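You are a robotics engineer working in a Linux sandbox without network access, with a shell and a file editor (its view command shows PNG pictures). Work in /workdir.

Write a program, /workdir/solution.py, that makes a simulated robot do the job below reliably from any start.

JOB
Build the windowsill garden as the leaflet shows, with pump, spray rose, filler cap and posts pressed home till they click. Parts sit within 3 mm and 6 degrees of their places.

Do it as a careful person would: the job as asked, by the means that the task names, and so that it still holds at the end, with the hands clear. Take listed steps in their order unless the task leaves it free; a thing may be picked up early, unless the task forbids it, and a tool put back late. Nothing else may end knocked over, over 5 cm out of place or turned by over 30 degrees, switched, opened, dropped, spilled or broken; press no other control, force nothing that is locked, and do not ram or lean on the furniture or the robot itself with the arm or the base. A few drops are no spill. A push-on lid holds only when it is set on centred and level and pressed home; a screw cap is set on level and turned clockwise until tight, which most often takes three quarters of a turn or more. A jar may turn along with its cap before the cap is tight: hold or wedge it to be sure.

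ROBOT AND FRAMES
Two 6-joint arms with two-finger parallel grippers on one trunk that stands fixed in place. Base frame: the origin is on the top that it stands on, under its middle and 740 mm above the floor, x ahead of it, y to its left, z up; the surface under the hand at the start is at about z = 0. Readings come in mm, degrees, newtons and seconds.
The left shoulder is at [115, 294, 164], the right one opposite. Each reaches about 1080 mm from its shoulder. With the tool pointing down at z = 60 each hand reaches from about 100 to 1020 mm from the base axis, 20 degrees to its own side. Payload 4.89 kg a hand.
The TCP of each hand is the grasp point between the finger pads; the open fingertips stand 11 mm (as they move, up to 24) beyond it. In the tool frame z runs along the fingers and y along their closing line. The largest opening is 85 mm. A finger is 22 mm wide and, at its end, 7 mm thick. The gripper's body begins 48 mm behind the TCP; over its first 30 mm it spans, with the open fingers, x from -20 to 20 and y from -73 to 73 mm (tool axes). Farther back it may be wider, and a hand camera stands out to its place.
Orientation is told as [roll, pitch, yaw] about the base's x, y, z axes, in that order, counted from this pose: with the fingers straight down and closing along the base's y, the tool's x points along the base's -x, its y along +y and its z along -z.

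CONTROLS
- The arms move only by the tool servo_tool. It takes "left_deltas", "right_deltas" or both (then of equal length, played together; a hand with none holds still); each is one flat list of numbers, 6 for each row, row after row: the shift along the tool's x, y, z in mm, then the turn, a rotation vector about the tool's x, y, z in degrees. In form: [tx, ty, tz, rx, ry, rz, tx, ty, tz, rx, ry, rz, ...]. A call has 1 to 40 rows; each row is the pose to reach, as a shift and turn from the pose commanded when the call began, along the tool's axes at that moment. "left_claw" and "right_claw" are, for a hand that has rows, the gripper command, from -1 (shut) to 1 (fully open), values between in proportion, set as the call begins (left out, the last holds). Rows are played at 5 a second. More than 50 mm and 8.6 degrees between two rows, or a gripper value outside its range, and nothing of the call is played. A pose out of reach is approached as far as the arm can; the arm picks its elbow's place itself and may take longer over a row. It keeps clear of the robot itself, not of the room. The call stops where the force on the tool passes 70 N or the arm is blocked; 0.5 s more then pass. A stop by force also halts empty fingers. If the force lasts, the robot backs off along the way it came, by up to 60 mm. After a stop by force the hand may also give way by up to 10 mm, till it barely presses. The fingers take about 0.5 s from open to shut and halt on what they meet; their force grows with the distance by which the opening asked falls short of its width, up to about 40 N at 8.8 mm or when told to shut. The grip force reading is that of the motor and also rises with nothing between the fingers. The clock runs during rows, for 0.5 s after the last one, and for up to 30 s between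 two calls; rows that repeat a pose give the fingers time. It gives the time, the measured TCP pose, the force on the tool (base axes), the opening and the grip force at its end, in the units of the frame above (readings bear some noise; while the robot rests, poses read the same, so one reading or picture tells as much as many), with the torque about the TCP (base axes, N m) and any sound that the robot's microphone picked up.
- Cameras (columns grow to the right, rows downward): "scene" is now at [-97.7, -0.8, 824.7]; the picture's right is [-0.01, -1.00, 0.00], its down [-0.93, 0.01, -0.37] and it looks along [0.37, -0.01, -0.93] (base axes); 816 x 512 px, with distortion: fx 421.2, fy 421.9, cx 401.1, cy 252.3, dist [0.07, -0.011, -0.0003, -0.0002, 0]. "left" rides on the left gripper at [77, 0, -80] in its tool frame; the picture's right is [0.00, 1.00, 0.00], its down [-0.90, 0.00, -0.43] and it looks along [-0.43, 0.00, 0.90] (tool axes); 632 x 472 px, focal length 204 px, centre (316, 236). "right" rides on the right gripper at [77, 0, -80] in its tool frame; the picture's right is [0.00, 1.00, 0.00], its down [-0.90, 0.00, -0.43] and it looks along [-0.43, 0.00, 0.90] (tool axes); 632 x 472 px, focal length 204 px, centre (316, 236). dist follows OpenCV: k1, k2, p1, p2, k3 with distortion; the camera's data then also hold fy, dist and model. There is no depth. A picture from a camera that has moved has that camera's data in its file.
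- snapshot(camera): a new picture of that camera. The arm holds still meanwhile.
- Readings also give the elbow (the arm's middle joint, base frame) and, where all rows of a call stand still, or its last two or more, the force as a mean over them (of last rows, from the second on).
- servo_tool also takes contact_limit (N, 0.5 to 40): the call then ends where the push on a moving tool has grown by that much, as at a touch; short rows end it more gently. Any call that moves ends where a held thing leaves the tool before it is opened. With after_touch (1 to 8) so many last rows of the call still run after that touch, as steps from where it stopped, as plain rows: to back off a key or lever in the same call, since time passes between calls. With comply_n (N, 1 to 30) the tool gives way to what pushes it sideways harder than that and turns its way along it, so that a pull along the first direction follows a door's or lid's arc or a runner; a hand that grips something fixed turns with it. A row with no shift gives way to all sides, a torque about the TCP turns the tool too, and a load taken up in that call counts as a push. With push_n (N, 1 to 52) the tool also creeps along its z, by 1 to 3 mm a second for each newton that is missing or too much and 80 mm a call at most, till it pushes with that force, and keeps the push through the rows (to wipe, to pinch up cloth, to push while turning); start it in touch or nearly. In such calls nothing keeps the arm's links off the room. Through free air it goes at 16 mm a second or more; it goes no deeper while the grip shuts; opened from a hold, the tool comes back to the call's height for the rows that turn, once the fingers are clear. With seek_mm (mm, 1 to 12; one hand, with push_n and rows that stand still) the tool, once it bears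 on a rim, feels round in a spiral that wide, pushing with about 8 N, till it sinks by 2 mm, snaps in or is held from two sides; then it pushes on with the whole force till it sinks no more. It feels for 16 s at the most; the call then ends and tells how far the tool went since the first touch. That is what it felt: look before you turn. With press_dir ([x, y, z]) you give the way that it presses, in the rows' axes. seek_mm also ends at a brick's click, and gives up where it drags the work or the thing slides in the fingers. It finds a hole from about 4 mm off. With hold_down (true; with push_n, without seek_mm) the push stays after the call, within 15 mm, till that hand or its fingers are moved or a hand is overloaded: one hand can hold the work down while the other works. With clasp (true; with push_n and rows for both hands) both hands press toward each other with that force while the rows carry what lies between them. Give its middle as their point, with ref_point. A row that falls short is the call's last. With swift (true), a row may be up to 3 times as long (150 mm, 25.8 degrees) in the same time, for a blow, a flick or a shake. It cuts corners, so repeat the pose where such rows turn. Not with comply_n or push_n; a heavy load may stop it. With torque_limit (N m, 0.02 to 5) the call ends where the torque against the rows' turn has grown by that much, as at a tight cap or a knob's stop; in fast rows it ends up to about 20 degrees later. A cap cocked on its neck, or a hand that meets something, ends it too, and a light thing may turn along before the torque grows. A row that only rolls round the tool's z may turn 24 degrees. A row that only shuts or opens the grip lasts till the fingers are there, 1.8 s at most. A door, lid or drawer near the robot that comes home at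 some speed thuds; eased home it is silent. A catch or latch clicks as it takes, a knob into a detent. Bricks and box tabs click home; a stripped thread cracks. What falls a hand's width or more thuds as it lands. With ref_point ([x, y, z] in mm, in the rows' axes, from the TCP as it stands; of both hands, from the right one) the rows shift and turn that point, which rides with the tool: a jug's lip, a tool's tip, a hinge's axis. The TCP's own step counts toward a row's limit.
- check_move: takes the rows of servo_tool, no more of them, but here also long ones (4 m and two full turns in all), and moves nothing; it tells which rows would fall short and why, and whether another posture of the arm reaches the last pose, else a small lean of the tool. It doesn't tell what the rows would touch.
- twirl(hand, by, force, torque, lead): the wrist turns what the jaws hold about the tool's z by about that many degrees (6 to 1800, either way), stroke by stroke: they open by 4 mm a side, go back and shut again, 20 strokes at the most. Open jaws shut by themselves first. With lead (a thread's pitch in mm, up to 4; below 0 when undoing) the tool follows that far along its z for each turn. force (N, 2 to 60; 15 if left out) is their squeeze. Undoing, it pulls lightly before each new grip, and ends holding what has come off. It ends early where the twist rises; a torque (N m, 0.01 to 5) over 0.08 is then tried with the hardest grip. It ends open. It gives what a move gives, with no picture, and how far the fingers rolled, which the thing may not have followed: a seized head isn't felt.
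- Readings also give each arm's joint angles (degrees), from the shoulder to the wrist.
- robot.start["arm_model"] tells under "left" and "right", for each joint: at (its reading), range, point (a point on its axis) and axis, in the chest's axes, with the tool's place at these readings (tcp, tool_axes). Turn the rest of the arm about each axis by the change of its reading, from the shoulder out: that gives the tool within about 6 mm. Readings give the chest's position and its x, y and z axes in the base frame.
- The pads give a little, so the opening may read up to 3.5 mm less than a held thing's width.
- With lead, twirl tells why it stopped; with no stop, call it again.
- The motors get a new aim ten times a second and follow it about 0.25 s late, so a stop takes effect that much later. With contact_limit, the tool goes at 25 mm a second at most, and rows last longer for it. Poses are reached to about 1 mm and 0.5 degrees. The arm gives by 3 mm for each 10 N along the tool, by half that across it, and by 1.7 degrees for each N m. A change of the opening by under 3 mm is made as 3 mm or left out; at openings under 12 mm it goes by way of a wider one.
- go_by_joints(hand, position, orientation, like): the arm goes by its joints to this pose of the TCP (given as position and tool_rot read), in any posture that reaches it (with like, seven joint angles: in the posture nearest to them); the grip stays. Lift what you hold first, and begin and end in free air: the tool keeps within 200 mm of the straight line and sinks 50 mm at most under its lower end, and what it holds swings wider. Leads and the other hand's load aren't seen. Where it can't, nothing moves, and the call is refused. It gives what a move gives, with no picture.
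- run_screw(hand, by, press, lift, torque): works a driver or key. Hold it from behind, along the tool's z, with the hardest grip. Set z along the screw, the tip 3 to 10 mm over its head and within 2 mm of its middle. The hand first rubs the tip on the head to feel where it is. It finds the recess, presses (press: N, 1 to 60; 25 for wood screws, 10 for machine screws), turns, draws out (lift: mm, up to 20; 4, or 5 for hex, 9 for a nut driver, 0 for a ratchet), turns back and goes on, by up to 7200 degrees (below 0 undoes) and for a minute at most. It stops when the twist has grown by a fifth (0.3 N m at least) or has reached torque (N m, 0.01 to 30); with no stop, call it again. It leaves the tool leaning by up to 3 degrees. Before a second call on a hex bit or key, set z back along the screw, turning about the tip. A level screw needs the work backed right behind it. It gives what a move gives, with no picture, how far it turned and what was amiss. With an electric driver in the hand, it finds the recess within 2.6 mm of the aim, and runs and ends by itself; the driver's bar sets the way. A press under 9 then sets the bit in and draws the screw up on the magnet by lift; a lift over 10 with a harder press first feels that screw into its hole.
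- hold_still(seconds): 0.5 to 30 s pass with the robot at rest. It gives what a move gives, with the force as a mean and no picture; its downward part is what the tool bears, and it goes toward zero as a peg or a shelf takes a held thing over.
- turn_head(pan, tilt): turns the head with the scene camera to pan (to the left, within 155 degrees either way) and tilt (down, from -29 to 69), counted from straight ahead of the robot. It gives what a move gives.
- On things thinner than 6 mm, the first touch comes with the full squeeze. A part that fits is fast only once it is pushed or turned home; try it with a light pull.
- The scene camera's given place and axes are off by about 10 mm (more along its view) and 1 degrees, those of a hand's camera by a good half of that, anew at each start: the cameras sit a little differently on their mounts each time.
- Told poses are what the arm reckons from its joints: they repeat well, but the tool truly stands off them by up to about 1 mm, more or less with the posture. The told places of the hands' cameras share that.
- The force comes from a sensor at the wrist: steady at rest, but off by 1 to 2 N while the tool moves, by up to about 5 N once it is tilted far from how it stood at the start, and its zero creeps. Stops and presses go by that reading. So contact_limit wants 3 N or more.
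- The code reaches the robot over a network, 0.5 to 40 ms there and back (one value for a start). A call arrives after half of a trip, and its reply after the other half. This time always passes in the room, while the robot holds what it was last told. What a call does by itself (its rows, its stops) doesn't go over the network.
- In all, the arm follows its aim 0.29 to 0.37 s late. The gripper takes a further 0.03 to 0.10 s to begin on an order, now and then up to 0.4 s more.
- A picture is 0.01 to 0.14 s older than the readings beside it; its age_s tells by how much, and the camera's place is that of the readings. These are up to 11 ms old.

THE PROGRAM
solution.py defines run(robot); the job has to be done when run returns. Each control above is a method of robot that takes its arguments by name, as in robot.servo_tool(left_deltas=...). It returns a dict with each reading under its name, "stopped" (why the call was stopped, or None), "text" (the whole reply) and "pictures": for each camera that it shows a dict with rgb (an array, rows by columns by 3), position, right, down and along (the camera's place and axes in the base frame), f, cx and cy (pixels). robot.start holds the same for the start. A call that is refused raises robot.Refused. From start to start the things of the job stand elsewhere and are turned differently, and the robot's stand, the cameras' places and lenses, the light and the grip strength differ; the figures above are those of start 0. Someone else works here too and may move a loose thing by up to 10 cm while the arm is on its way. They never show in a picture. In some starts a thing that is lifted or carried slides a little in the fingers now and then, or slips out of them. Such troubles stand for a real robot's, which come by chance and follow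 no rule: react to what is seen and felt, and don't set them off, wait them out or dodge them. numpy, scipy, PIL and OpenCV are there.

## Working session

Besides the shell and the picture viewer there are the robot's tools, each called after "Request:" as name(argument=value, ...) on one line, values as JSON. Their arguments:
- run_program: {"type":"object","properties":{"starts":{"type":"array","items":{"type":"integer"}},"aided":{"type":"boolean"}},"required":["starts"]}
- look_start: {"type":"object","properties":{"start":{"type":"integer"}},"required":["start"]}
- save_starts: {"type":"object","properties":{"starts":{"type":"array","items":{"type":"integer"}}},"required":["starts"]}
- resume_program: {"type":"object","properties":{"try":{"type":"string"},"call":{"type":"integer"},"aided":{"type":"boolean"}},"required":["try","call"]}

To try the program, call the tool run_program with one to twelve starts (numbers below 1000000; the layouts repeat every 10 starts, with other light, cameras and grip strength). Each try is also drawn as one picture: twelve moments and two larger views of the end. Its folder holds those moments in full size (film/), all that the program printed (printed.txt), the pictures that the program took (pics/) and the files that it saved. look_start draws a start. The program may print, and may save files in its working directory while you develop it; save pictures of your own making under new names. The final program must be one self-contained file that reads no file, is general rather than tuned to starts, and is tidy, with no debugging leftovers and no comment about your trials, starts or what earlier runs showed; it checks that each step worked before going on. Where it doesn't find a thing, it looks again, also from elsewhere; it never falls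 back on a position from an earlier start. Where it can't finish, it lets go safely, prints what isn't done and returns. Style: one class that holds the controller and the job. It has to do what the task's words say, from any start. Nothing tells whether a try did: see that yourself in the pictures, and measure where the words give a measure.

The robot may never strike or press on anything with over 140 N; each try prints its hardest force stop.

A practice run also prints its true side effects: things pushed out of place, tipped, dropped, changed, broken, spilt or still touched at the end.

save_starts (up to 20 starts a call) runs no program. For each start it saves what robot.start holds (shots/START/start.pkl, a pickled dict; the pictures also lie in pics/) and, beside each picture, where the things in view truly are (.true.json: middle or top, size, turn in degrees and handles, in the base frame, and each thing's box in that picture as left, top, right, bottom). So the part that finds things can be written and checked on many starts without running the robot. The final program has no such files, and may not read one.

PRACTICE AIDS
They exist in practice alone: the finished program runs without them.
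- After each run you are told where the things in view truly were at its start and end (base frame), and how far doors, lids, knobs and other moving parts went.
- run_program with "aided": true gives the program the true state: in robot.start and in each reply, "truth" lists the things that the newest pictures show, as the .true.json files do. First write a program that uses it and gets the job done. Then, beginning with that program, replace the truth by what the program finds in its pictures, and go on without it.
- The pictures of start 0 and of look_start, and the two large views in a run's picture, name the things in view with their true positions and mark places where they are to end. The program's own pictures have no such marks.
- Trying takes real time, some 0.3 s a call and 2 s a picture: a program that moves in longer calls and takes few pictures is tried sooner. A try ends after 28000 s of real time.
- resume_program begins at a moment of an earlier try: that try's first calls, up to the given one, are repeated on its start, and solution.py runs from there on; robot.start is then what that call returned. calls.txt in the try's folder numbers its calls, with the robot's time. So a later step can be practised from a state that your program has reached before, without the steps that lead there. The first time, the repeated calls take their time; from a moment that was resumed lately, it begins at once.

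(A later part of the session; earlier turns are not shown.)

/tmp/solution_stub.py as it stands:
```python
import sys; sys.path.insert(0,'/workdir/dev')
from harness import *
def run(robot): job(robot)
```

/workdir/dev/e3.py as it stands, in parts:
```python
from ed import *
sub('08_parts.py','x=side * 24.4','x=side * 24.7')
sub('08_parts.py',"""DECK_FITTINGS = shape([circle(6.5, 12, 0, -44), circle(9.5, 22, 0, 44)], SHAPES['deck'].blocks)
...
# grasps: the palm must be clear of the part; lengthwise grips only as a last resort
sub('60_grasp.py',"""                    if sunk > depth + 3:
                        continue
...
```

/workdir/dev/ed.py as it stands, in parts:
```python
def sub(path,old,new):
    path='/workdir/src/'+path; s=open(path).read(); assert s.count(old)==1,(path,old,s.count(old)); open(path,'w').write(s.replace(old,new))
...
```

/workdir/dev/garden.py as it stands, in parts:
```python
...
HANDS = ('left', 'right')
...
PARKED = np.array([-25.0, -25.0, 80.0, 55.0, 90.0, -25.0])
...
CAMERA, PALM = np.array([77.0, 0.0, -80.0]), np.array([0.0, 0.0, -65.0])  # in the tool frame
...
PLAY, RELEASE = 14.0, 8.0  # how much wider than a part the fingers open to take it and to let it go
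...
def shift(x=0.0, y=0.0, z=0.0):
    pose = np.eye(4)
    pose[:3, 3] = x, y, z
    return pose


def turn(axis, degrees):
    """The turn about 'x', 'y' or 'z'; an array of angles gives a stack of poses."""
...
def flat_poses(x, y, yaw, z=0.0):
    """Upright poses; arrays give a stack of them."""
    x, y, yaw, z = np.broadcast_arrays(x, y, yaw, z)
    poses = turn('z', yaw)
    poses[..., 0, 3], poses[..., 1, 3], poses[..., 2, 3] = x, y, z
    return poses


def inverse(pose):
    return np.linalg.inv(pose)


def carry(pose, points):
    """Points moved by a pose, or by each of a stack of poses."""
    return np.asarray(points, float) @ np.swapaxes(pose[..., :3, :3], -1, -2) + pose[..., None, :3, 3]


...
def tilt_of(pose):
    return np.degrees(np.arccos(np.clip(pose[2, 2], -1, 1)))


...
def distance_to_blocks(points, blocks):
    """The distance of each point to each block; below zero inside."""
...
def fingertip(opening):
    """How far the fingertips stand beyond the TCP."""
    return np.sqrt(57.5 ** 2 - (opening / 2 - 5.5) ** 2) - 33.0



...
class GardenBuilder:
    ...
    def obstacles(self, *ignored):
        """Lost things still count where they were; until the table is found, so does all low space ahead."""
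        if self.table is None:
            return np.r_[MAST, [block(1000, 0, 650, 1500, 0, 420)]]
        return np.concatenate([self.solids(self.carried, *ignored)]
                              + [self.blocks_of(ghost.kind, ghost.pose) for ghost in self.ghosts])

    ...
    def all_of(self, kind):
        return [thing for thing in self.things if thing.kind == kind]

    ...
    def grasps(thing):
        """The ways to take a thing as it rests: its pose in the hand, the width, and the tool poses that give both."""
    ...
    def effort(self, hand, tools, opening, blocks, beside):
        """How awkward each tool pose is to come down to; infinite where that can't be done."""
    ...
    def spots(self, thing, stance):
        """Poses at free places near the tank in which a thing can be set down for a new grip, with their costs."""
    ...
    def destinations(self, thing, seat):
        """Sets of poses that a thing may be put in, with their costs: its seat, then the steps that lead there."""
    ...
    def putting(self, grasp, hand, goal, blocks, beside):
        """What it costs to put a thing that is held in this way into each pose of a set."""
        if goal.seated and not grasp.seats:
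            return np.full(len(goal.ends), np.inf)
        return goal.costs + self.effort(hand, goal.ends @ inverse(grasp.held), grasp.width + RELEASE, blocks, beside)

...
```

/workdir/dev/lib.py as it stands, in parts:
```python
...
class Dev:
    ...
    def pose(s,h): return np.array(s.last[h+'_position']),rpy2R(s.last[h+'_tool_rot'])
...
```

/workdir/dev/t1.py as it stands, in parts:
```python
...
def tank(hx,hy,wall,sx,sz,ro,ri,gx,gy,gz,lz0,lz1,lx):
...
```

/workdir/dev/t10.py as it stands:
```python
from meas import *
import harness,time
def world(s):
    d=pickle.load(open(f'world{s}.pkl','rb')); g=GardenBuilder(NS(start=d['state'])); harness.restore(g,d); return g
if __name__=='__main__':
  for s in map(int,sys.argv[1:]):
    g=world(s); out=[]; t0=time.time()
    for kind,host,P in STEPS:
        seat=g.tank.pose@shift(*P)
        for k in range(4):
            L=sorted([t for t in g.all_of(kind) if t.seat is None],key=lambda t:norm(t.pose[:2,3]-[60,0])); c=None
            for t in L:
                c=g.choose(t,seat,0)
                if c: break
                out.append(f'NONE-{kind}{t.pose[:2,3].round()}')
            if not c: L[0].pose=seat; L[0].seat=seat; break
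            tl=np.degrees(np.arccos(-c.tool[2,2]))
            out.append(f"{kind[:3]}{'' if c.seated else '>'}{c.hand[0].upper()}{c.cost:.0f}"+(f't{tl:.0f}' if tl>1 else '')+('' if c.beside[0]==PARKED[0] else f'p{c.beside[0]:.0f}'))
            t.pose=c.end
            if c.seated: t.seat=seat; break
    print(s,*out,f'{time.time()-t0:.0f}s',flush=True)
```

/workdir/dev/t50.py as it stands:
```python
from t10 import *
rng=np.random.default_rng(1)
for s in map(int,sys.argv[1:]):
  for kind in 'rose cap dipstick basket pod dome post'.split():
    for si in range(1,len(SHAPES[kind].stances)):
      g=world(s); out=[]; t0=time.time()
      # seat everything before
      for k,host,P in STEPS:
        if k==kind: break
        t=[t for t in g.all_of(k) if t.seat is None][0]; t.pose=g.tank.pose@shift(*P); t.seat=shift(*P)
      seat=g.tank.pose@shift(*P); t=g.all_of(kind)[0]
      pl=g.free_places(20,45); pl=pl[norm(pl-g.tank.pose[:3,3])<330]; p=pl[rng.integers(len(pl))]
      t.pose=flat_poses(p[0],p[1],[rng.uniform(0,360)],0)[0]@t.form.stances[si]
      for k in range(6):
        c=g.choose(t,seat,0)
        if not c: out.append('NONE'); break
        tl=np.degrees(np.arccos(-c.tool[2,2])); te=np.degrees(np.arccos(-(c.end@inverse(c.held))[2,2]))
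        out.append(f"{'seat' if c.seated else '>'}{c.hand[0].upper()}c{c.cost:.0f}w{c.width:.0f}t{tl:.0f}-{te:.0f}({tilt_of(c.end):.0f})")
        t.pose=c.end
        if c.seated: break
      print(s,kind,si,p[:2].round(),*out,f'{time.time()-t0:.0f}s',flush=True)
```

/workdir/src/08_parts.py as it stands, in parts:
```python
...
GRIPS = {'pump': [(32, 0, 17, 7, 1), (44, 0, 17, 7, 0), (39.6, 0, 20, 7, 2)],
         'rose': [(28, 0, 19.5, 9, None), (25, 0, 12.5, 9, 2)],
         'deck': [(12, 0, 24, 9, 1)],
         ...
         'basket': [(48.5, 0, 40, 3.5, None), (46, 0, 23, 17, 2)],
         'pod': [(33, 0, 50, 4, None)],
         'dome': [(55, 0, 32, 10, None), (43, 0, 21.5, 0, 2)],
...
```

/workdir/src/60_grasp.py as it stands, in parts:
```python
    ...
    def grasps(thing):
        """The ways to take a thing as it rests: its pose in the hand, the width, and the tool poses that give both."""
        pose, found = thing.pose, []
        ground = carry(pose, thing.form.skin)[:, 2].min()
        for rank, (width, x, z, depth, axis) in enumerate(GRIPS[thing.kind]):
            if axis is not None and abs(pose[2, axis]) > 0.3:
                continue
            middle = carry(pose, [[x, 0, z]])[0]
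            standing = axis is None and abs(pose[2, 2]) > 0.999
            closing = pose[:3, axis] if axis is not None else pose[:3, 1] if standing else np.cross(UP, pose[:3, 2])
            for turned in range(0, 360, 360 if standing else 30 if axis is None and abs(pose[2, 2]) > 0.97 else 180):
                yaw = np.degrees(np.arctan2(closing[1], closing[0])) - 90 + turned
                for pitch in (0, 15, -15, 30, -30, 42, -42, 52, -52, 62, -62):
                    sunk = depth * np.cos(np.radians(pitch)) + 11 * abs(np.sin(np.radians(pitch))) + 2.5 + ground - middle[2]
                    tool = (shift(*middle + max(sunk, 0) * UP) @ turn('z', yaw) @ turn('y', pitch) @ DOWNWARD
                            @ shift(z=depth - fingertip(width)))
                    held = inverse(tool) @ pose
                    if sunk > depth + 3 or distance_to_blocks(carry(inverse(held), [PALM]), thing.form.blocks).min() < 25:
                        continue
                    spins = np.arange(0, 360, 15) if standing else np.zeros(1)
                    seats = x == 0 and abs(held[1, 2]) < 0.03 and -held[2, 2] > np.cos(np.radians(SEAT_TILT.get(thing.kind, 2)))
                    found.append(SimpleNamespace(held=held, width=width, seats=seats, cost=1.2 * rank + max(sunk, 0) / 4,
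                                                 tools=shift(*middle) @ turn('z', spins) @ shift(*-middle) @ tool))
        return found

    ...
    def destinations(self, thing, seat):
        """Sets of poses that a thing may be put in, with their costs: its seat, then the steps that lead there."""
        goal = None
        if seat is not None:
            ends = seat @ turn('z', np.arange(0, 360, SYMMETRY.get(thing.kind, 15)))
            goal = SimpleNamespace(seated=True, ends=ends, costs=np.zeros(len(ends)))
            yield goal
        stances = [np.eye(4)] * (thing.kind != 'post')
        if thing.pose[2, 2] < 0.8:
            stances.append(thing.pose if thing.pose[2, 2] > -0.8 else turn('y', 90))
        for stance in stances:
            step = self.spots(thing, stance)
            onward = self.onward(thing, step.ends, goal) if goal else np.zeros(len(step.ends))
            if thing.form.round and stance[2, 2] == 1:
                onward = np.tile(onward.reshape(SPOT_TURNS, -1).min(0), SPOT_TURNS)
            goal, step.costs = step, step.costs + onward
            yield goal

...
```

```bash
cd /workdir/dev && export OMP_NUM_THREADS=1 && cat ../src/07_shapes.py | sed -n 25,61p && sed -n 60,125p ../src/20_arm.py && cat > t51.py <<'E'
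from t10 import *
for kind,p in (('rose',(541,-74)),('basket',(421,403)),('pod',(554,-89))):
    g=world(0); t=g.all_of(kind)[0]; t.pose=flat_poses(p[0],p[1],[20.],0)[0]@t.form.stances[2]
    G_=g.grasps(t); print(kind,len(G_),t.pose[:3,3])
    for gr in G_: print(gr.width,round(np.degrees(np.arccos(-gr.tools[0,2,2]))),gr.cost.round(1) if hasattr(gr.cost,'round') else gr.cost,gr.tools[0,2,3].round(1),[g.effort(h,gr.tools,gr.width+PLAY,g.obstacles(t),PARKED).min().round(1) for h in HANDS])
    for d in g.destinations(t,g.tank.pose@shift(z=40)): print(d.seated,d.costs.min(),tilt_of(d.ends[0]),d.ends[0][2,3])
E
python3 t51.py
```

```text
def cuboid(half_x, half_y, bottom, top, corner=1.0):
    uprights = [line([a * half_x, b * half_y, bottom + corner], [a * half_x, b * half_y, top - corner])
                for a in (-1, 1) for b in (-1, 1)]
    return np.concatenate([rectangle(half_x, half_y, z, corner) for z in (bottom, top)] + uprights)


def shape(edges, blocks=(), cones=(), **more):
    """A thing as it stands upright on the origin.

    edges are its sharp edges, blocks fill it, cones are its round sides (radius and z, below and above).
    pieces span the convex parts that have its colour, marks are the edges by which it is searched for, ends those
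    that place a long thing lengthwise, and rests are the turns that lay it down in the ways it can rest.
    A hollow thing hides none of its edges.
    """
    blocks = list(blocks)
    for low_radius, bottom, high_radius, top in cones:
        slices = int(abs(high_radius - low_radius) / 1.5) + 1
        radii, levels = np.linspace(low_radius, high_radius, slices + 1), np.linspace(bottom, top, slices + 1)
        blocks += [drum(min(radii[k:k + 2]), levels[k], levels[k + 1]) for k in range(slices)]
    edges = np.concatenate(edges)
    form = SimpleNamespace(edges=edges, blocks=np.array(blocks, float), cones=cones, hollow=False, colour=None,
                           pieces=[edges], marks=edges, ends=(), rests=[], count=1, round=bool(cones))
    vars(form).update(more)
    form.pieces = [piece[:, :3] for piece in form.pieces]
    form.paint = np.concatenate(form.pieces)
    form.middle = form.paint.mean(0)
    hull = np.r_[edges[:, :3], form.paint]
    form.stances = [np.eye(4)] + [shift(*-carry(rest, [form.middle])[0, :2], -carry(rest, hull)[:, 2].min()) @ rest
                                  for rest in form.rests]
    sides = [line(turn('z', angle)[:3, :3] @ [cone[0], 0, cone[1]], turn('z', angle)[:3, :3] @ [cone[2], 0, cone[3]])[:, :3]
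             for cone in cones for angle in (0, 120, 240)]
    hull, form.skin = np.concatenate([hull] + sides), hull[:1]
    while len(form.skin) < 48:
        form.skin = np.r_[form.skin, hull[None, norm(hull[:, None] - form.skin).min(1).argmax()]]
    return form
        """The least gap to the blocks, the floor and the robot itself, for each set of joint angles.

        beside is the posture of the other arm.
        """
        shoulder, upper, fore, wrist, tool = self.arm_balls(hand, joints, opening, load)
        others = self.arm_balls(self.other(hand), beside, FULL_OPENING)
        centres = np.concatenate([part[0] for part in (upper, fore, wrist, tool)], 1)
        radii = np.concatenate([part[1] for part in (upper, fore, wrist, tool)])
        # The links get more room than the fingers.
        radii = radii + np.where(radii > 30, 10.0, 0.0)
        gaps = [(distance_to_blocks(centres, blocks).min(-1) - radii).min(-1),
                (distance_to_blocks(shoulder[0][:, -1], blocks) - shoulder[1][-1]).min(-1),
                (centres[..., 2] - radii).min(-1) - floor,
                gap_between(centres, radii, np.concatenate([part[0] for part in others], 1),
                            np.concatenate([part[1] for part in others])) - 25]
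        for outer, inner in ((tool, fore), (tool, upper), (tool, shoulder), (wrist, upper), (wrist, shoulder),
                             (fore, shoulder)):
            gaps.append(gap_between(*outer, *inner) - (18 if outer is tool else 6))
        return np.min(gaps, 0)

    # ------------------------------------------------------------------ planning

    @staticmethod
    def between(start, end, step=2.0):
        count = int(np.abs((end - start) * JOINT_WEIGHT).max() / step) + 2
        return np.linspace(start, end, count)

    def at_height(self, hand, joints, low, high=np.inf):
        """The posture with the tool brought between two heights, drawn in toward the shoulder if need be."""
        pose = self.links(hand, joints)[-1][0]
        inward = carry(self.mirror(hand), [SHOULDER])[0, :2] - pose[:2, 3]
        rise = np.clip(pose[2, 3], low, high) - pose[2, 3]
        found = self.postures(hand, [shift(*inward * drawn / norm(inward), rise) @ pose for drawn in (0, 40, 90, 160)])
        return np.r_[found[np.isfinite(found).all(1)], [joints]][0]

    def plan(self, hand, goal, load):
        """Corner points of a clear way through joint space, or None. A load is carried low where that can be done."""
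        start, blocks = self.joints(hand), self.obstacles()

        def gaps(joints, floor=PART_HEIGHT):
            return self.clearance(hand, joints, blocks, self.opening(hand), load, floor, self.joints(self.other(hand)))

        def free(a, b):
            way = self.between(a, b, 1.0)
            # Close to an end that lies in a narrow place, the way may be as narrow as that end.
            needed = np.full(len(way), TRAVEL_MARGIN)
            for end, gap in zip((start, goal), ends):
                needed = np.minimum(needed, gap - 0.5 + np.abs((way - end) * JOINT_WEIGHT).max(1))
            slopes = np.radians(np.cumsum(way[:, 1:4] * [1, 1, -1], 1))
            if (np.sin(slopes) @ [UPPER_ARM, FOREARM, WRIST_LINK]).min() < 35:
                return False
            return (self.links(hand, way)[-1][:, 2, 3].max() < ceiling
                    and all((gaps(way[k::4]) >= needed[k::4]).all() for k in range(min(4, len(way)))))

        if gaps(goal, 0.0)[0] < 0:
            return None
        ends, level = gaps([start, goal]), self.links(hand, [start, goal])[-1][:, 2, 3].max(initial=170)
        for ceiling in [level + 70] * (load is not None) + [np.inf]:
            for height in (-np.inf, 130, 170, 220, 280, 350, 430, 520):
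                way = [start, self.at_height(hand, start, height), self.at_height(hand, goal, height), goal]
                if all(free(a, b) for a, b in zip(way, way[1:])):
                    return self.straighten(way, free)
            way = self.explore(hand, start, goal, free, ceiling)
            if way:
                return self.straighten(way, free)
        return None
rose 3 [541.  -74.   22.7]
28 0 2.1 26.4 [np.float64(1.2), np.float64(1.2)]
28 15 2.7 28.4 [np.float64(2.6), np.float64(2.7)]
28 15 2.7 28.4 [np.float64(2.5), np.float64(2.5)]
True 0.0 0.0 40.0
False 7.9160641908865275 0.0 0.0
False 24.203974641980444 90.0 13.999999999999998
basket 5 [421.  403.   45.5]
48.5 0 0.1 23.9 [np.float64(1.7), np.float64(1.5)]
48.5 15 0.8 26.0 [np.float64(2.8), np.float64(3.0)]
48.5 15 0.8 26.0 [np.float64(3.1), np.float64(2.5)]
48.5 30 1.4 26.5 [np.float64(4.0), np.float64(5.8)]
48.5 30 1.4 26.5 [np.float64(4.3), np.float64(6.1)]
True 0.0 0.0 40.0
False 7.536790798437375 0.0 0.0
False 22.809054498799256 90.0 24.249999999999996
pod 3 [554.  -89.   52.4]
33 0 1.0 25.9 [np.float64(1.2), np.float64(1.2)]
33 15 1.7 28.0 [np.float64(2.7), np.float64(2.8)]
33 15 1.7 28.0 [np.float64(2.4), np.float64(2.5)]
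True 0.0 0.0 40.0
False 7.376477611686676 0.0 0.0
False 22.893711772870304 90.0 16.599999999999994
```

```bash
cd /workdir/dev && export OMP_NUM_THREADS=1 && sed -n 1,58p ../src/20_arm.py | grep -n "def arm_balls" ; sed -n '/def arm_balls/,/def clearance/p' ../src/20_arm.py; cat > t51.py <<'E'
from t10 import *
for kind,p in (('rose',(541,-74)),('basket',(421,403)),('pod',(554,-89))):
    g=world(0); t=g.all_of(kind)[0]; t.pose=flat_poses(p[0],p[1],[20.],0)[0]@t.form.stances[2]
    G_=g.grasps(t); print(kind,len(G_),t.pose[:3,3])
    for a in (90,100,105,110):
      d=g.spots(t,turn('y',a))
      print(a,[(round(np.degrees(np.arccos(-gr.tools[0,2,2]))),float(min(g.putting(gr,h,d,g.obstacles(t),PARKED).min().round(1) for h in HANDS))) for gr in G_])
E
python3 t51.py
```

```text
48:    def arm_balls(self, hand, joints, opening, load=None):
    def arm_balls(self, hand, joints, opening, load=None):
        """Centres and radii of the balls that cover shoulder, upper arm, forearm, wrist and hand."""
        covers = [np.r_[balls([0, 0, -90], [0, 0, 0], 66, 3), balls([0, 50, 0], [0, 160, 0], 62, 3)],
                  np.r_[balls([0, 138, 60], [0, 138, 365], 52, 7), balls([0, 25, 425], [0, 165, 425], 60, 3)],
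                  np.r_[[[0, 7, 55, 54]], balls([0, 7, 105], [0, 7, 345], 43, 6)],
                  np.r_[balls([0, -140, 0], [0, -45, 0], 43, 3), balls([-20, 0, 0], [105, 0, 0], 44, 4)],
                  np.r_[self.hand_balls(opening), balls([0, 0, -220], [0, 0, -260], 43, 2)]]
        if load is not None:
            covers[-1] = np.r_[covers[-1], load]
        return [(carry(link, cover[:, :3]), cover[:, 3]) for link, cover in zip(self.links(hand, joints), covers)]

    def clearance(self, hand, joints, blocks, opening=FULL_OPENING, load=None, floor=0.0, beside=PARKED):
rose 3 [541.  -74.   22.7]
90 [(0, inf), (15, inf), (15, inf)]
100 [(0, inf), (15, inf), (15, inf)]
105 [(0, inf), (15, inf), (15, inf)]
110 [(0, inf), (15, inf), (15, inf)]
basket 5 [421.  403.   45.5]
90 [(0, inf), (15, inf), (15, inf), (30, inf), (30, inf)]
100 [(0, inf), (15, inf), (15, inf), (30, 11.3), (30, inf)]
105 [(0, inf), (15, inf), (15, inf), (30, 10.8), (30, inf)]
110 [(0, inf), (15, 12.0), (15, inf), (30, 10.4), (30, inf)]
pod 3 [554.  -89.   52.4]
90 [(0, inf), (15, inf), (15, inf)]
100 [(0, inf), (15, inf), (15, inf)]
105 [(0, inf), (15, inf), (15, inf)]
110 [(0, inf), (15, inf), (15, inf)]
```

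```bash
cd /workdir/dev && export OMP_NUM_THREADS=1 && cat ed.py && cat > e4.py <<'E'
from ed import *
sub('60_grasp.py',"""                    if sunk > depth + 3 or distance_to_blocks(carry(inverse(held), [PALM]), thing.form.blocks).min() < 25:
                        continue
""","""                    across, along, deep = carry(held, thing.form.paint).T
                    if (sunk > depth + 3 or distance_to_blocks(carry(inverse(held), [PALM]), thing.form.blocks).min() < 25
                            or ((abs(across) < 12) & (abs(along) > width / 2 + 1) & (deep < fingertip(width))).any()):
                        continue
""")
sub('60_grasp.py',"turn('y', 90))","turn('y', 100))")
sub('08_parts.py',"(25, 0, 12.5, 9, 2)],","(25, 0, 12.5, 9, 2), (18.6, 0, 5, 3, None)],")
sub('08_parts.py',"'pod': [(33, 0, 50, 4, None)],","'pod': [(33, 0, 50, 4, None), (30, 0, 22, 4, None)],")
E
python3 e4.py && ./build.sh && (timeout 500 python3 t50.py 0 > /tmp/a.txt 2>&1 & timeout 500 python3 t10.py 3 6 > /tmp/b.txt 2>&1; wait); cat /tmp/a.txt /tmp/b.txt
```

```text
def sub(path,old,new):
    path='/workdir/src/'+path; s=open(path).read(); assert s.count(old)==1,(path,old,s.count(old)); open(path,'w').write(s.replace(old,new))
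def method(path,name,new):
    """replace a whole method (with its decorator) by new text"""
    import re
    path='/workdir/src/'+path; s=open(path).read()
    m=re.search(r'(    @staticmethod\n)?    def '+name+r'\(.*?(?=\n\n    (def |@|# ---)|\n*\Z)',s,re.S); assert m,(path,name)
    open(path,'w').write(s[:m.start()]+new.strip('\n')+s[m.end():])
1872 dev/garden.py
0 rose 1 [476.   2.] >Lc21w28t15-59(0) seatLc4w28t0-0(0) 3s
0 rose 2 [541. -74.] >Lc39w19t42-38(100) >Lc21w28t62-38(0) seatRc3w28t0-0(0) 8s
0 cap 1 [ 402. -220.] >Rc20w31t52-38(0) seatRc4w31t0-0(0) 4s
0 cap 2 [ 0. 95.] >Rc43w31t42-38(100) >Lc21w31t62-38(0) seatRc4w31t0-0(0) 6s
0 dipstick 1 [ 567. -105.] >Rc20w21t30-55(0) seatRc5w21t0-0(0) 5s
0 dipstick 2 [ 283. -111.] >Lc38w21t30-50(100) >Lc22w21t62-38(0) seatRc5w21t0-0(0) 8s
0 basket 1 [334. 381.] >Rc20w48t15-60(0) seatRc5w48t0-0(0) 4s
0 basket 2 [421. 403.] >Lc38w48t30-50(100) >Lc22w48t62-38(0) seatRc5w48t0-0(0) 6s
0 pod 1 [ 337. -144.] >Rc20w33t52-34(0) seatLc5w33t0-0(0) 8s
0 pod 2 [554. -89.] >Rc36w30t42-38(100) >Lc21w33t62-38(0) seatLc5w33t0-0(0) 13s
0 dome 1 [391. 377.] >Lc18w55t62-28(0) seatRc3w55t0-0(0) 5s
0 dome 2 [473. -26.] >Rc35w55t52-28(100) >Lc19w55t62-38(0) seatRc3w55t0-0(0) 9s
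0 post 1 [ 291. -183.] seatLc14w14t30-60(0) 2s
3 pum>R19t52 pumR3 ros>R12t15 rosR3 decR3 capR4 dipR5 basR5 basR5 basL5 bas>R19t42 basR5 podR4 podR5 pod>R14t15 podR4 pod>R16t30 podR4 domR4 domR3 domR3 domL3 posR2 posR2 barL7p25 17s
6 pum>L41t30 pum>L33t52 pumL10 rosL4 decR3 capL5 dipL7 basR8p25 basR5 basR5 basL5 podR5 podL5 podL5 podL5 domL7 domR12t15 domR4 domR9t15 posR3 posR3 barR8 13s
```

```bash
cd /workdir && cp /tmp/solution_stub.py solution.py && rm -rf /tmp/src_v23 && cp -r src /tmp/src_v23 && df -h /workdir | tail -1
```

```text
/dev/vda        252G  2.7G   79G   4% /
```

Request:
run_program(starts=[51,52,55,56,57,59], aided=true)

```text
start 51: the program ran to its end; ended at 1354 s after 680 calls; force stops 0; side effects: none; picture: runs/023_start51/film.png
truly, at the start (base frame, mm): planting deck middle [471.0, -466.0, 16.0], turned 96.0 degrees; slotted basket middle [772.0, 80.0, 23.0], turned -33.0 degrees; cress pod middle [1015.0, 17.0, 32.0], turned -67.0 degrees; growing dome middle [405.0, 54.0, 22.0], turned 66.0 degrees; slotted basket middle [851.0, -140.0, 23.0], turned 179.0 degrees; cress pod middle [1082.0, -123.0, 32.0], turned 118.0 degrees; growing dome middle [550.0, -2.0, 22.0], turned -162.0 degrees; slotted basket middle [754.0, -70.0, 23.0], turned -52.0 degrees; cress pod middle [865.0, -224.0, 32.0], turned -68.0 degrees; growing dome middle [289.0, -388.0, 22.0], turned -118.0 degrees; slotted basket middle [928.0, -65.0, 23.0], turned 126.0 degrees; cress pod middle [1010.0, -111.0, 32.0], turned 18.0 degrees; growing dome middle [263.0, -72.0, 22.0], turned -9.0 degrees; dipstick middle [154.0, -44.0, 35.0], turned -80.0 degrees; lamp bar middle [133.0, -241.0, 8.0], turned -5.0 degrees; small pump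 middle [787.0, -225.0, 16.0], turned -38.0 degrees
truly, at the end (base frame, mm): planting deck middle [515.0, -183.0, 77.0], turned 174.0 degrees; slotted basket middle [608.0, -227.0, 62.0], turned -39.0 degrees; cress pod middle [1109.0, 46.0, 32.0], turned -63.0 degrees; growing dome middle [405.0, 54.0, 22.0], turned 66.0 degrees; slotted basket middle [422.0, -140.0, 62.0], turned 127.0 degrees; cress pod middle [422.0, -141.0, 74.0], turned -158.0 degrees; growing dome middle [550.0, -2.0, 22.0], turned -162.0 degrees; slotted basket middle [616.0, -162.0, 62.0], turned -58.0 degrees; cress pod middle [617.0, -162.0, 74.0], turned -60.0 degrees; growing dome middle [289.0, -388.0, 22.0], turned -118.0 degrees; slotted basket middle [414.0, -205.0, 62.0], turned 125.0 degrees; cress pod middle [609.0, -227.0, 74.0], turned 12.0 degrees; growing dome middle [263.0, -72.0, 22.0], turned -9.0 degrees; dipstick middle [520.0, -140.0, 53.0], turned -71.0 degrees; lamp bar middle [133.0, -241.0, 8.0], turned -5.0 degrees; filler cap middle [510.0, -227.0, 83.0], turned 10.0 degrees
survey True sim 199s real 474s cpu 117s mem 444MB calls 77 pics 23 []
FAILED step 12 ('pod', 'basket', (98, 33, 42.0))
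sim 1354s real 1987s cpu 324s mem 447MB calls 680 pics 152

start 52: the program ran to its end; ended at 1530 s after 897 calls; force stops 0; side effects: none; picture: runs/023_start52/film.png
truly, at the start (base frame, mm): planting deck middle [435.0, -94.0, 16.0], turned -139.0 degrees; slotted basket middle [265.0, 351.0, 23.0], turned 19.0 degrees; cress pod middle [470.0, 204.0, 32.0], turned -8.0 degrees; growing dome middle [108.0, 206.0, 22.0], turned 66.0 degrees; slotted basket middle [195.0, 271.0, 23.0], turned -10.0 degrees; cress pod middle [530.0, 255.0, 32.0], turned -16.0 degrees; growing dome middle [-121.0, -148.0, 22.0], turned 133.0 degrees; slotted basket middle [365.0, 282.0, 23.0], turned -35.0 degrees; cress pod middle [557.0, 179.0, 32.0], turned -124.0 degrees; growing dome middle [225.0, 161.0, 22.0], turned -66.0 degrees; slotted basket middle [469.0, 366.0, 23.0], turned 145.0 degrees; cress pod middle [562.0, 331.0, 32.0], turned 41.0 degrees; growing dome middle [193.0, -201.0, 22.0], turned 150.0 degrees; dipstick middle [141.0, 125.0, 35.0], turned 142.0 degrees; lamp bar middle [-7.0, -181.0, 8.0], turned -51.0 degrees; spray rose middle [519.0, 544.0, 13.0], turned 177.0 degrees
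truly, at the end (base frame, mm): planting deck middle [304.0, 57.0, 77.0], turned -142.0 degrees; slotted basket middle [207.0, 23.0, 62.0], turned -92.0 degrees; cress pod middle [361.0, 143.0, 74.0], turned 0.0 degrees; growing dome middle [206.0, 22.0, 95.0], turned 104.0 degrees; slotted basket middle [248.0, -30.0, 62.0], turned -46.0 degrees; cress pod middle [401.0, 93.0, 74.0], turned -53.0 degrees; growing dome middle [249.0, -29.0, 95.0], turned -174.0 degrees; slotted basket middle [401.0, 92.0, 62.0], turned -26.0 degrees; cress pod middle [248.0, -31.0, 74.0], turned -160.0 degrees; growing dome middle [361.0, 144.0, 95.0], turned -42.0 degrees; slotted basket middle [361.0, 145.0, 62.0], turned 108.0 degrees; cress pod middle [206.0, 23.0, 74.0], turned -10.0 degrees; growing dome middle [402.0, 92.0, 95.0], turned -141.0 degrees; dipstick middle [277.0, 92.0, 53.0], turned 165.0 degrees; lamp bar middle [303.0, 58.0, 180.0], turned 39.0 degrees; filler cap middle [331.0, 23.0, 83.0], turned 122.0 degrees
survey True sim 199s real 487s cpu 110s mem 450MB calls 78 pics 23 []
sim 1530s real 2308s cpu 205s mem 450MB calls 897 pics 186

start 55: the program ran to its end; ended at 1418 s after 866 calls; force stops 0; side effects: none; picture: runs/023_start55/film.png
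truly, at the start (base frame, mm): planting deck middle [487.0, -120.0, 16.0], turned -145.0 degrees; slotted basket middle [656.0, 327.0, 23.0], turned -109.0 degrees; cress pod middle [517.0, 240.0, 32.0], turned -3.0 degrees; growing dome middle [99.0, 121.0, 22.0], turned -7.0 degrees; slotted basket middle [499.0, 430.0, 23.0], turned -98.0 degrees; cress pod middle [749.0, 537.0, 32.0], turned 64.0 degrees; growing dome middle [255.0, 153.0, 22.0], turned -22.0 degrees; slotted basket middle [275.0, 345.0, 23.0], turned 65.0 degrees; cress pod middle [399.0, 520.0, 32.0], turned 144.0 degrees; growing dome middle [151.0, 28.0, 22.0], turned -72.0 degrees; slotted basket middle [450.0, 274.0, 23.0], turned 32.0 degrees; cress pod middle [631.0, 165.0, 32.0], turned 0.0 degrees; growing dome middle [328.0, -239.0, 22.0], turned -70.0 degrees; dipstick middle [196.0, -199.0, 35.0], turned -177.0 degrees; lamp bar middle [-55.0, -133.0, 8.0], turned -59.0 degrees; small pump middle [786.0, 340.0, 16.0], turned 71.0 degrees
truly, at the end (base frame, mm): planting deck middle [386.0, 61.0, 77.0], turned -141.0 degrees; slotted basket middle [483.0, 96.0, 62.0], turned -130.0 degrees; cress pod middle [442.0, 148.0, 74.0], turned -10.0 degrees; growing dome middle [330.0, -25.0, 95.0], turned 3.0 degrees; slotted basket middle [289.0, 25.0, 62.0], turned -149.0 degrees; cress pod middle [330.0, -27.0, 74.0], turned -2.0 degrees; growing dome middle [483.0, 97.0, 95.0], turned -14.0 degrees; slotted basket middle [330.0, -26.0, 62.0], turned 58.0 degrees; cress pod middle [288.0, 25.0, 74.0], turned 63.0 degrees; growing dome middle [289.0, 26.0, 95.0], turned -79.0 degrees; slotted basket middle [442.0, 147.0, 62.0], turned -49.0 degrees; cress pod middle [483.0,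 96.0, 74.0], turned 9.0 degrees; growing dome middle [441.0, 148.0, 95.0], turned -46.0 degrees; dipstick middle [359.0, 95.0, 53.0], turned 132.0 degrees; lamp bar middle [385.0, 61.0, 180.0], turned -141.0 degrees; filler cap middle [414.0, 26.0, 83.0], turned -88.0 degrees
survey True sim 213s real 503s cpu 110s mem 475MB calls 88 pics 26 []
sim 1418s real 2171s cpu 183s mem 475MB calls 866 pics 182

start 56: the program ran to its end; ended at 1444 s after 863 calls; force stops 0; side effects: none; picture: runs/023_start56/film.png
truly, at the start (base frame, mm): planting deck middle [364.0, -97.0, 16.0], turned -133.0 degrees; slotted basket middle [221.0, 259.0, 23.0], turned 8.0 degrees; cress pod middle [654.0, 361.0, 32.0], turned 14.0 degrees; growing dome middle [156.0, -158.0, 22.0], turned 60.0 degrees; slotted basket middle [292.0, 406.0, 23.0], turned -45.0 degrees; cress pod middle [494.0, 378.0, 32.0], turned 106.0 degrees; growing dome middle [-75.0, -62.0, 22.0], turned -40.0 degrees; slotted basket middle [430.0, 331.0, 23.0], turned 131.0 degrees; cress pod middle [517.0, 463.0, 32.0], turned -74.0 degrees; growing dome middle [-38.0, 94.0, 22.0], turned -19.0 degrees; slotted basket middle [575.0, 294.0, 23.0], turned -140.0 degrees; cress pod middle [479.0, 263.0, 32.0], turned -17.0 degrees; growing dome middle [98.0, -253.0, 22.0], turned 75.0 degrees; dipstick middle [118.0, 177.0, 35.0], turned -47.0 degrees; lamp bar middle [-176.0, -189.0, 8.0], turned -80.0 degrees; small pump middle [202.0, 347.0, 16.0], turned -76.0 degrees
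truly, at the end (base frame, mm): planting deck middle [250.0, 93.0, 77.0], turned 38.0 degrees; slotted basket middle [308.0, 179.0, 62.0], turned -14.0 degrees; cress pod middle [153.0, 58.0, 74.0], turned -38.0 degrees; growing dome middle [193.0, 6.0, 95.0], turned 82.0 degrees; slotted basket middle [348.0, 127.0, 62.0], turned -67.0 degrees; cress pod middle [307.0, 180.0, 74.0], turned 69.0 degrees; growing dome middle [307.0, 180.0, 95.0], turned -17.0 degrees; slotted basket middle [153.0, 58.0, 62.0], turned 125.0 degrees; cress pod middle [348.0, 127.0, 74.0], turned -126.0 degrees; growing dome middle [153.0, 58.0, 95.0], turned 4.0 degrees; slotted basket middle [194.0, 6.0, 62.0], turned 167.0 degrees; cress pod middle [194.0, 6.0, 74.0], turned -9.0 degrees; growing dome middle [347.0, 128.0, 95.0], turned -127.0 degrees; dipstick middle [277.0, 57.0, 53.0], turned 6.0 degrees; lamp bar middle [249.0, 93.0, 180.0], turned -142.0 degrees; filler cap middle [223.0, 127.0, 83.0], turned 22.0 degrees
survey True sim 235s real 553s cpu 123s mem 463MB calls 89 pics 25 []
sim 1444s real 2272s cpu 165s mem 464MB calls 863 pics 179

start 57: the program ran to its end; ended at 1759 s after 1040 calls; force stops 0; side effects: none; picture: runs/023_start57/film.png
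truly, at the start (base frame, mm): planting deck middle [539.0, -365.0, 16.0], turned -63.0 degrees; slotted basket middle [602.0, 155.0, 23.0], turned 82.0 degrees; cress pod middle [903.0, -119.0, 32.0], turned 120.0 degrees; growing dome middle [495.0, 191.0, 22.0], turned 164.0 degrees; slotted basket middle [485.0, 82.0, 23.0], turned 148.0 degrees; cress pod middle [939.0, 56.0, 32.0], turned -76.0 degrees; growing dome middle [356.0, -255.0, 22.0], turned -153.0 degrees; slotted basket middle [992.0, -80.0, 23.0], turned 64.0 degrees; cress pod middle [1005.0, 7.0, 32.0], turned -106.0 degrees; growing dome middle [373.0, 108.0, 22.0], turned -35.0 degrees; slotted basket middle [594.0, 48.0, 23.0], turned -130.0 degrees; cress pod middle [842.0, -40.0, 32.0], turned 30.0 degrees; lamp bar middle [122.0, 29.0, 8.0], turned -89.0 degrees; small pump middle [705.0, 115.0, 16.0], turned 68.0 degrees; spray rose middle [884.0, 279.0, 13.0], turned -148.0 degrees; filler cap middle [819.0, 71.0, 9.0], turned -142.0 degrees
truly, at the end (base frame, mm): planting deck middle [553.0, -95.0, 77.0], turned -176.0 degrees; slotted basket middle [453.0, -69.0, 62.0], turned -4.0 degrees; cress pod middle [651.0, -122.0, 74.0], turned 167.0 degrees; growing dome middle [652.0, -123.0, 95.0], turned 123.0 degrees; slotted basket middle [649.0, -57.0, 62.0], turned 121.0 degrees; cress pod middle [452.0, -69.0, 74.0], turned -87.0 degrees; growing dome middle [649.0, -56.0, 95.0], turned 150.0 degrees; slotted basket middle [457.0, -135.0, 62.0], turned 68.0 degrees; cress pod middle [456.0, -135.0, 74.0], turned -117.0 degrees; growing dome middle [453.0, -69.0, 95.0], turned -47.0 degrees; slotted basket middle [652.0, -122.0, 62.0], turned 174.0 degrees; cress pod middle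 [649.0, -56.0, 74.0], turned 33.0 degrees; growing dome middle [457.0, -135.0, 95.0], turned -14.0 degrees; dipstick middle [551.0, -51.0, 53.0], turned 42.0 degrees; lamp bar middle [554.0, -96.0, 180.0], turned 3.0 degrees; filler cap middle [555.0, -139.0, 83.0], turned -168.0 degrees
survey True sim 226s real 529s cpu 115s mem 462MB calls 86 pics 25 []
sim 1759s real 2520s cpu 235s mem 462MB calls 1040 pics 214

start 59: the program ran to its end; ended at 1740 s after 1032 calls; force stops 0; side effects: none; picture: runs/023_start59/film.png
truly, at the start (base frame, mm): planting deck middle [414.0, -327.0, 16.0], turned -139.0 degrees; slotted basket middle [1028.0, 185.0, 23.0], turned -52.0 degrees; cress pod middle [964.0, 120.0, 32.0], turned 14.0 degrees; slotted basket middle [812.0, 281.0, 23.0], turned -178.0 degrees; cress pod middle [1055.0, -2.0, 32.0], turned -90.0 degrees; growing dome middle [296.0, 3.0, 22.0], turned 169.0 degrees; slotted basket middle [661.0, 212.0, 23.0], turned 105.0 degrees; cress pod middle [963.0, -107.0, 32.0], turned 0.0 degrees; growing dome middle [55.0, -99.0, 22.0], turned 108.0 degrees; slotted basket middle [787.0, 106.0, 23.0], turned -19.0 degrees; cress pod middle [688.0, 113.0, 32.0], turned 174.0 degrees; growing dome middle [378.0, 101.0, 22.0], turned 119.0 degrees; dipstick middle [557.0, 63.0, 35.0], turned 61.0 degrees; lamp bar middle [156.0, -92.0, 8.0], turned -82.0 degrees; small pump middle [834.0, -109.0, 16.0], turned 24.0 degrees; spray rose middle [798.0, -11.0, 13.0], turned -21.0 degrees
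truly, at the end (base frame, mm): planting deck middle [552.0, -78.0, 77.0], turned -173.0 degrees; slotted basket middle [458.0, -123.0, 62.0], turned -61.0 degrees; cress pod middle [654.0, -100.0, 74.0], turned 7.0 degrees; growing dome middle [458.0, -124.0, 95.0], turned -73.0 degrees; slotted basket middle [653.0, -100.0, 62.0], turned 144.0 degrees; cress pod middle [458.0, -123.0, 74.0], turned -84.0 degrees; growing dome middle [645.0, -35.0, 95.0], turned 176.0 degrees; slotted basket middle [645.0, -35.0, 62.0], turned 82.0 degrees; cress pod middle [451.0, -57.0, 74.0], turned 37.0 degrees; growing dome middle [451.0, -57.0, 95.0], turned 70.0 degrees; slotted basket middle [451.0, -56.0, 62.0], turned -42.0 degrees; cress pod middle [646.0, -35.0, 74.0], turned 166.0 degrees; growing dome middle [653.0, -100.0, 95.0], turned 95.0 degrees; dipstick middle [547.0, -35.0, 53.0], turned 53.0 degrees; lamp bar middle [553.0, -77.0, 180.0], turned -173.0 degrees; filler cap middle [557.0, -122.0, 83.0], turned -86.0 degrees
survey True sim 260s real 542s cpu 120s mem 465MB calls 90 pics 26 []
sim 1740s real 2545s cpu 226s mem 465MB calls 1032 pics 208
```

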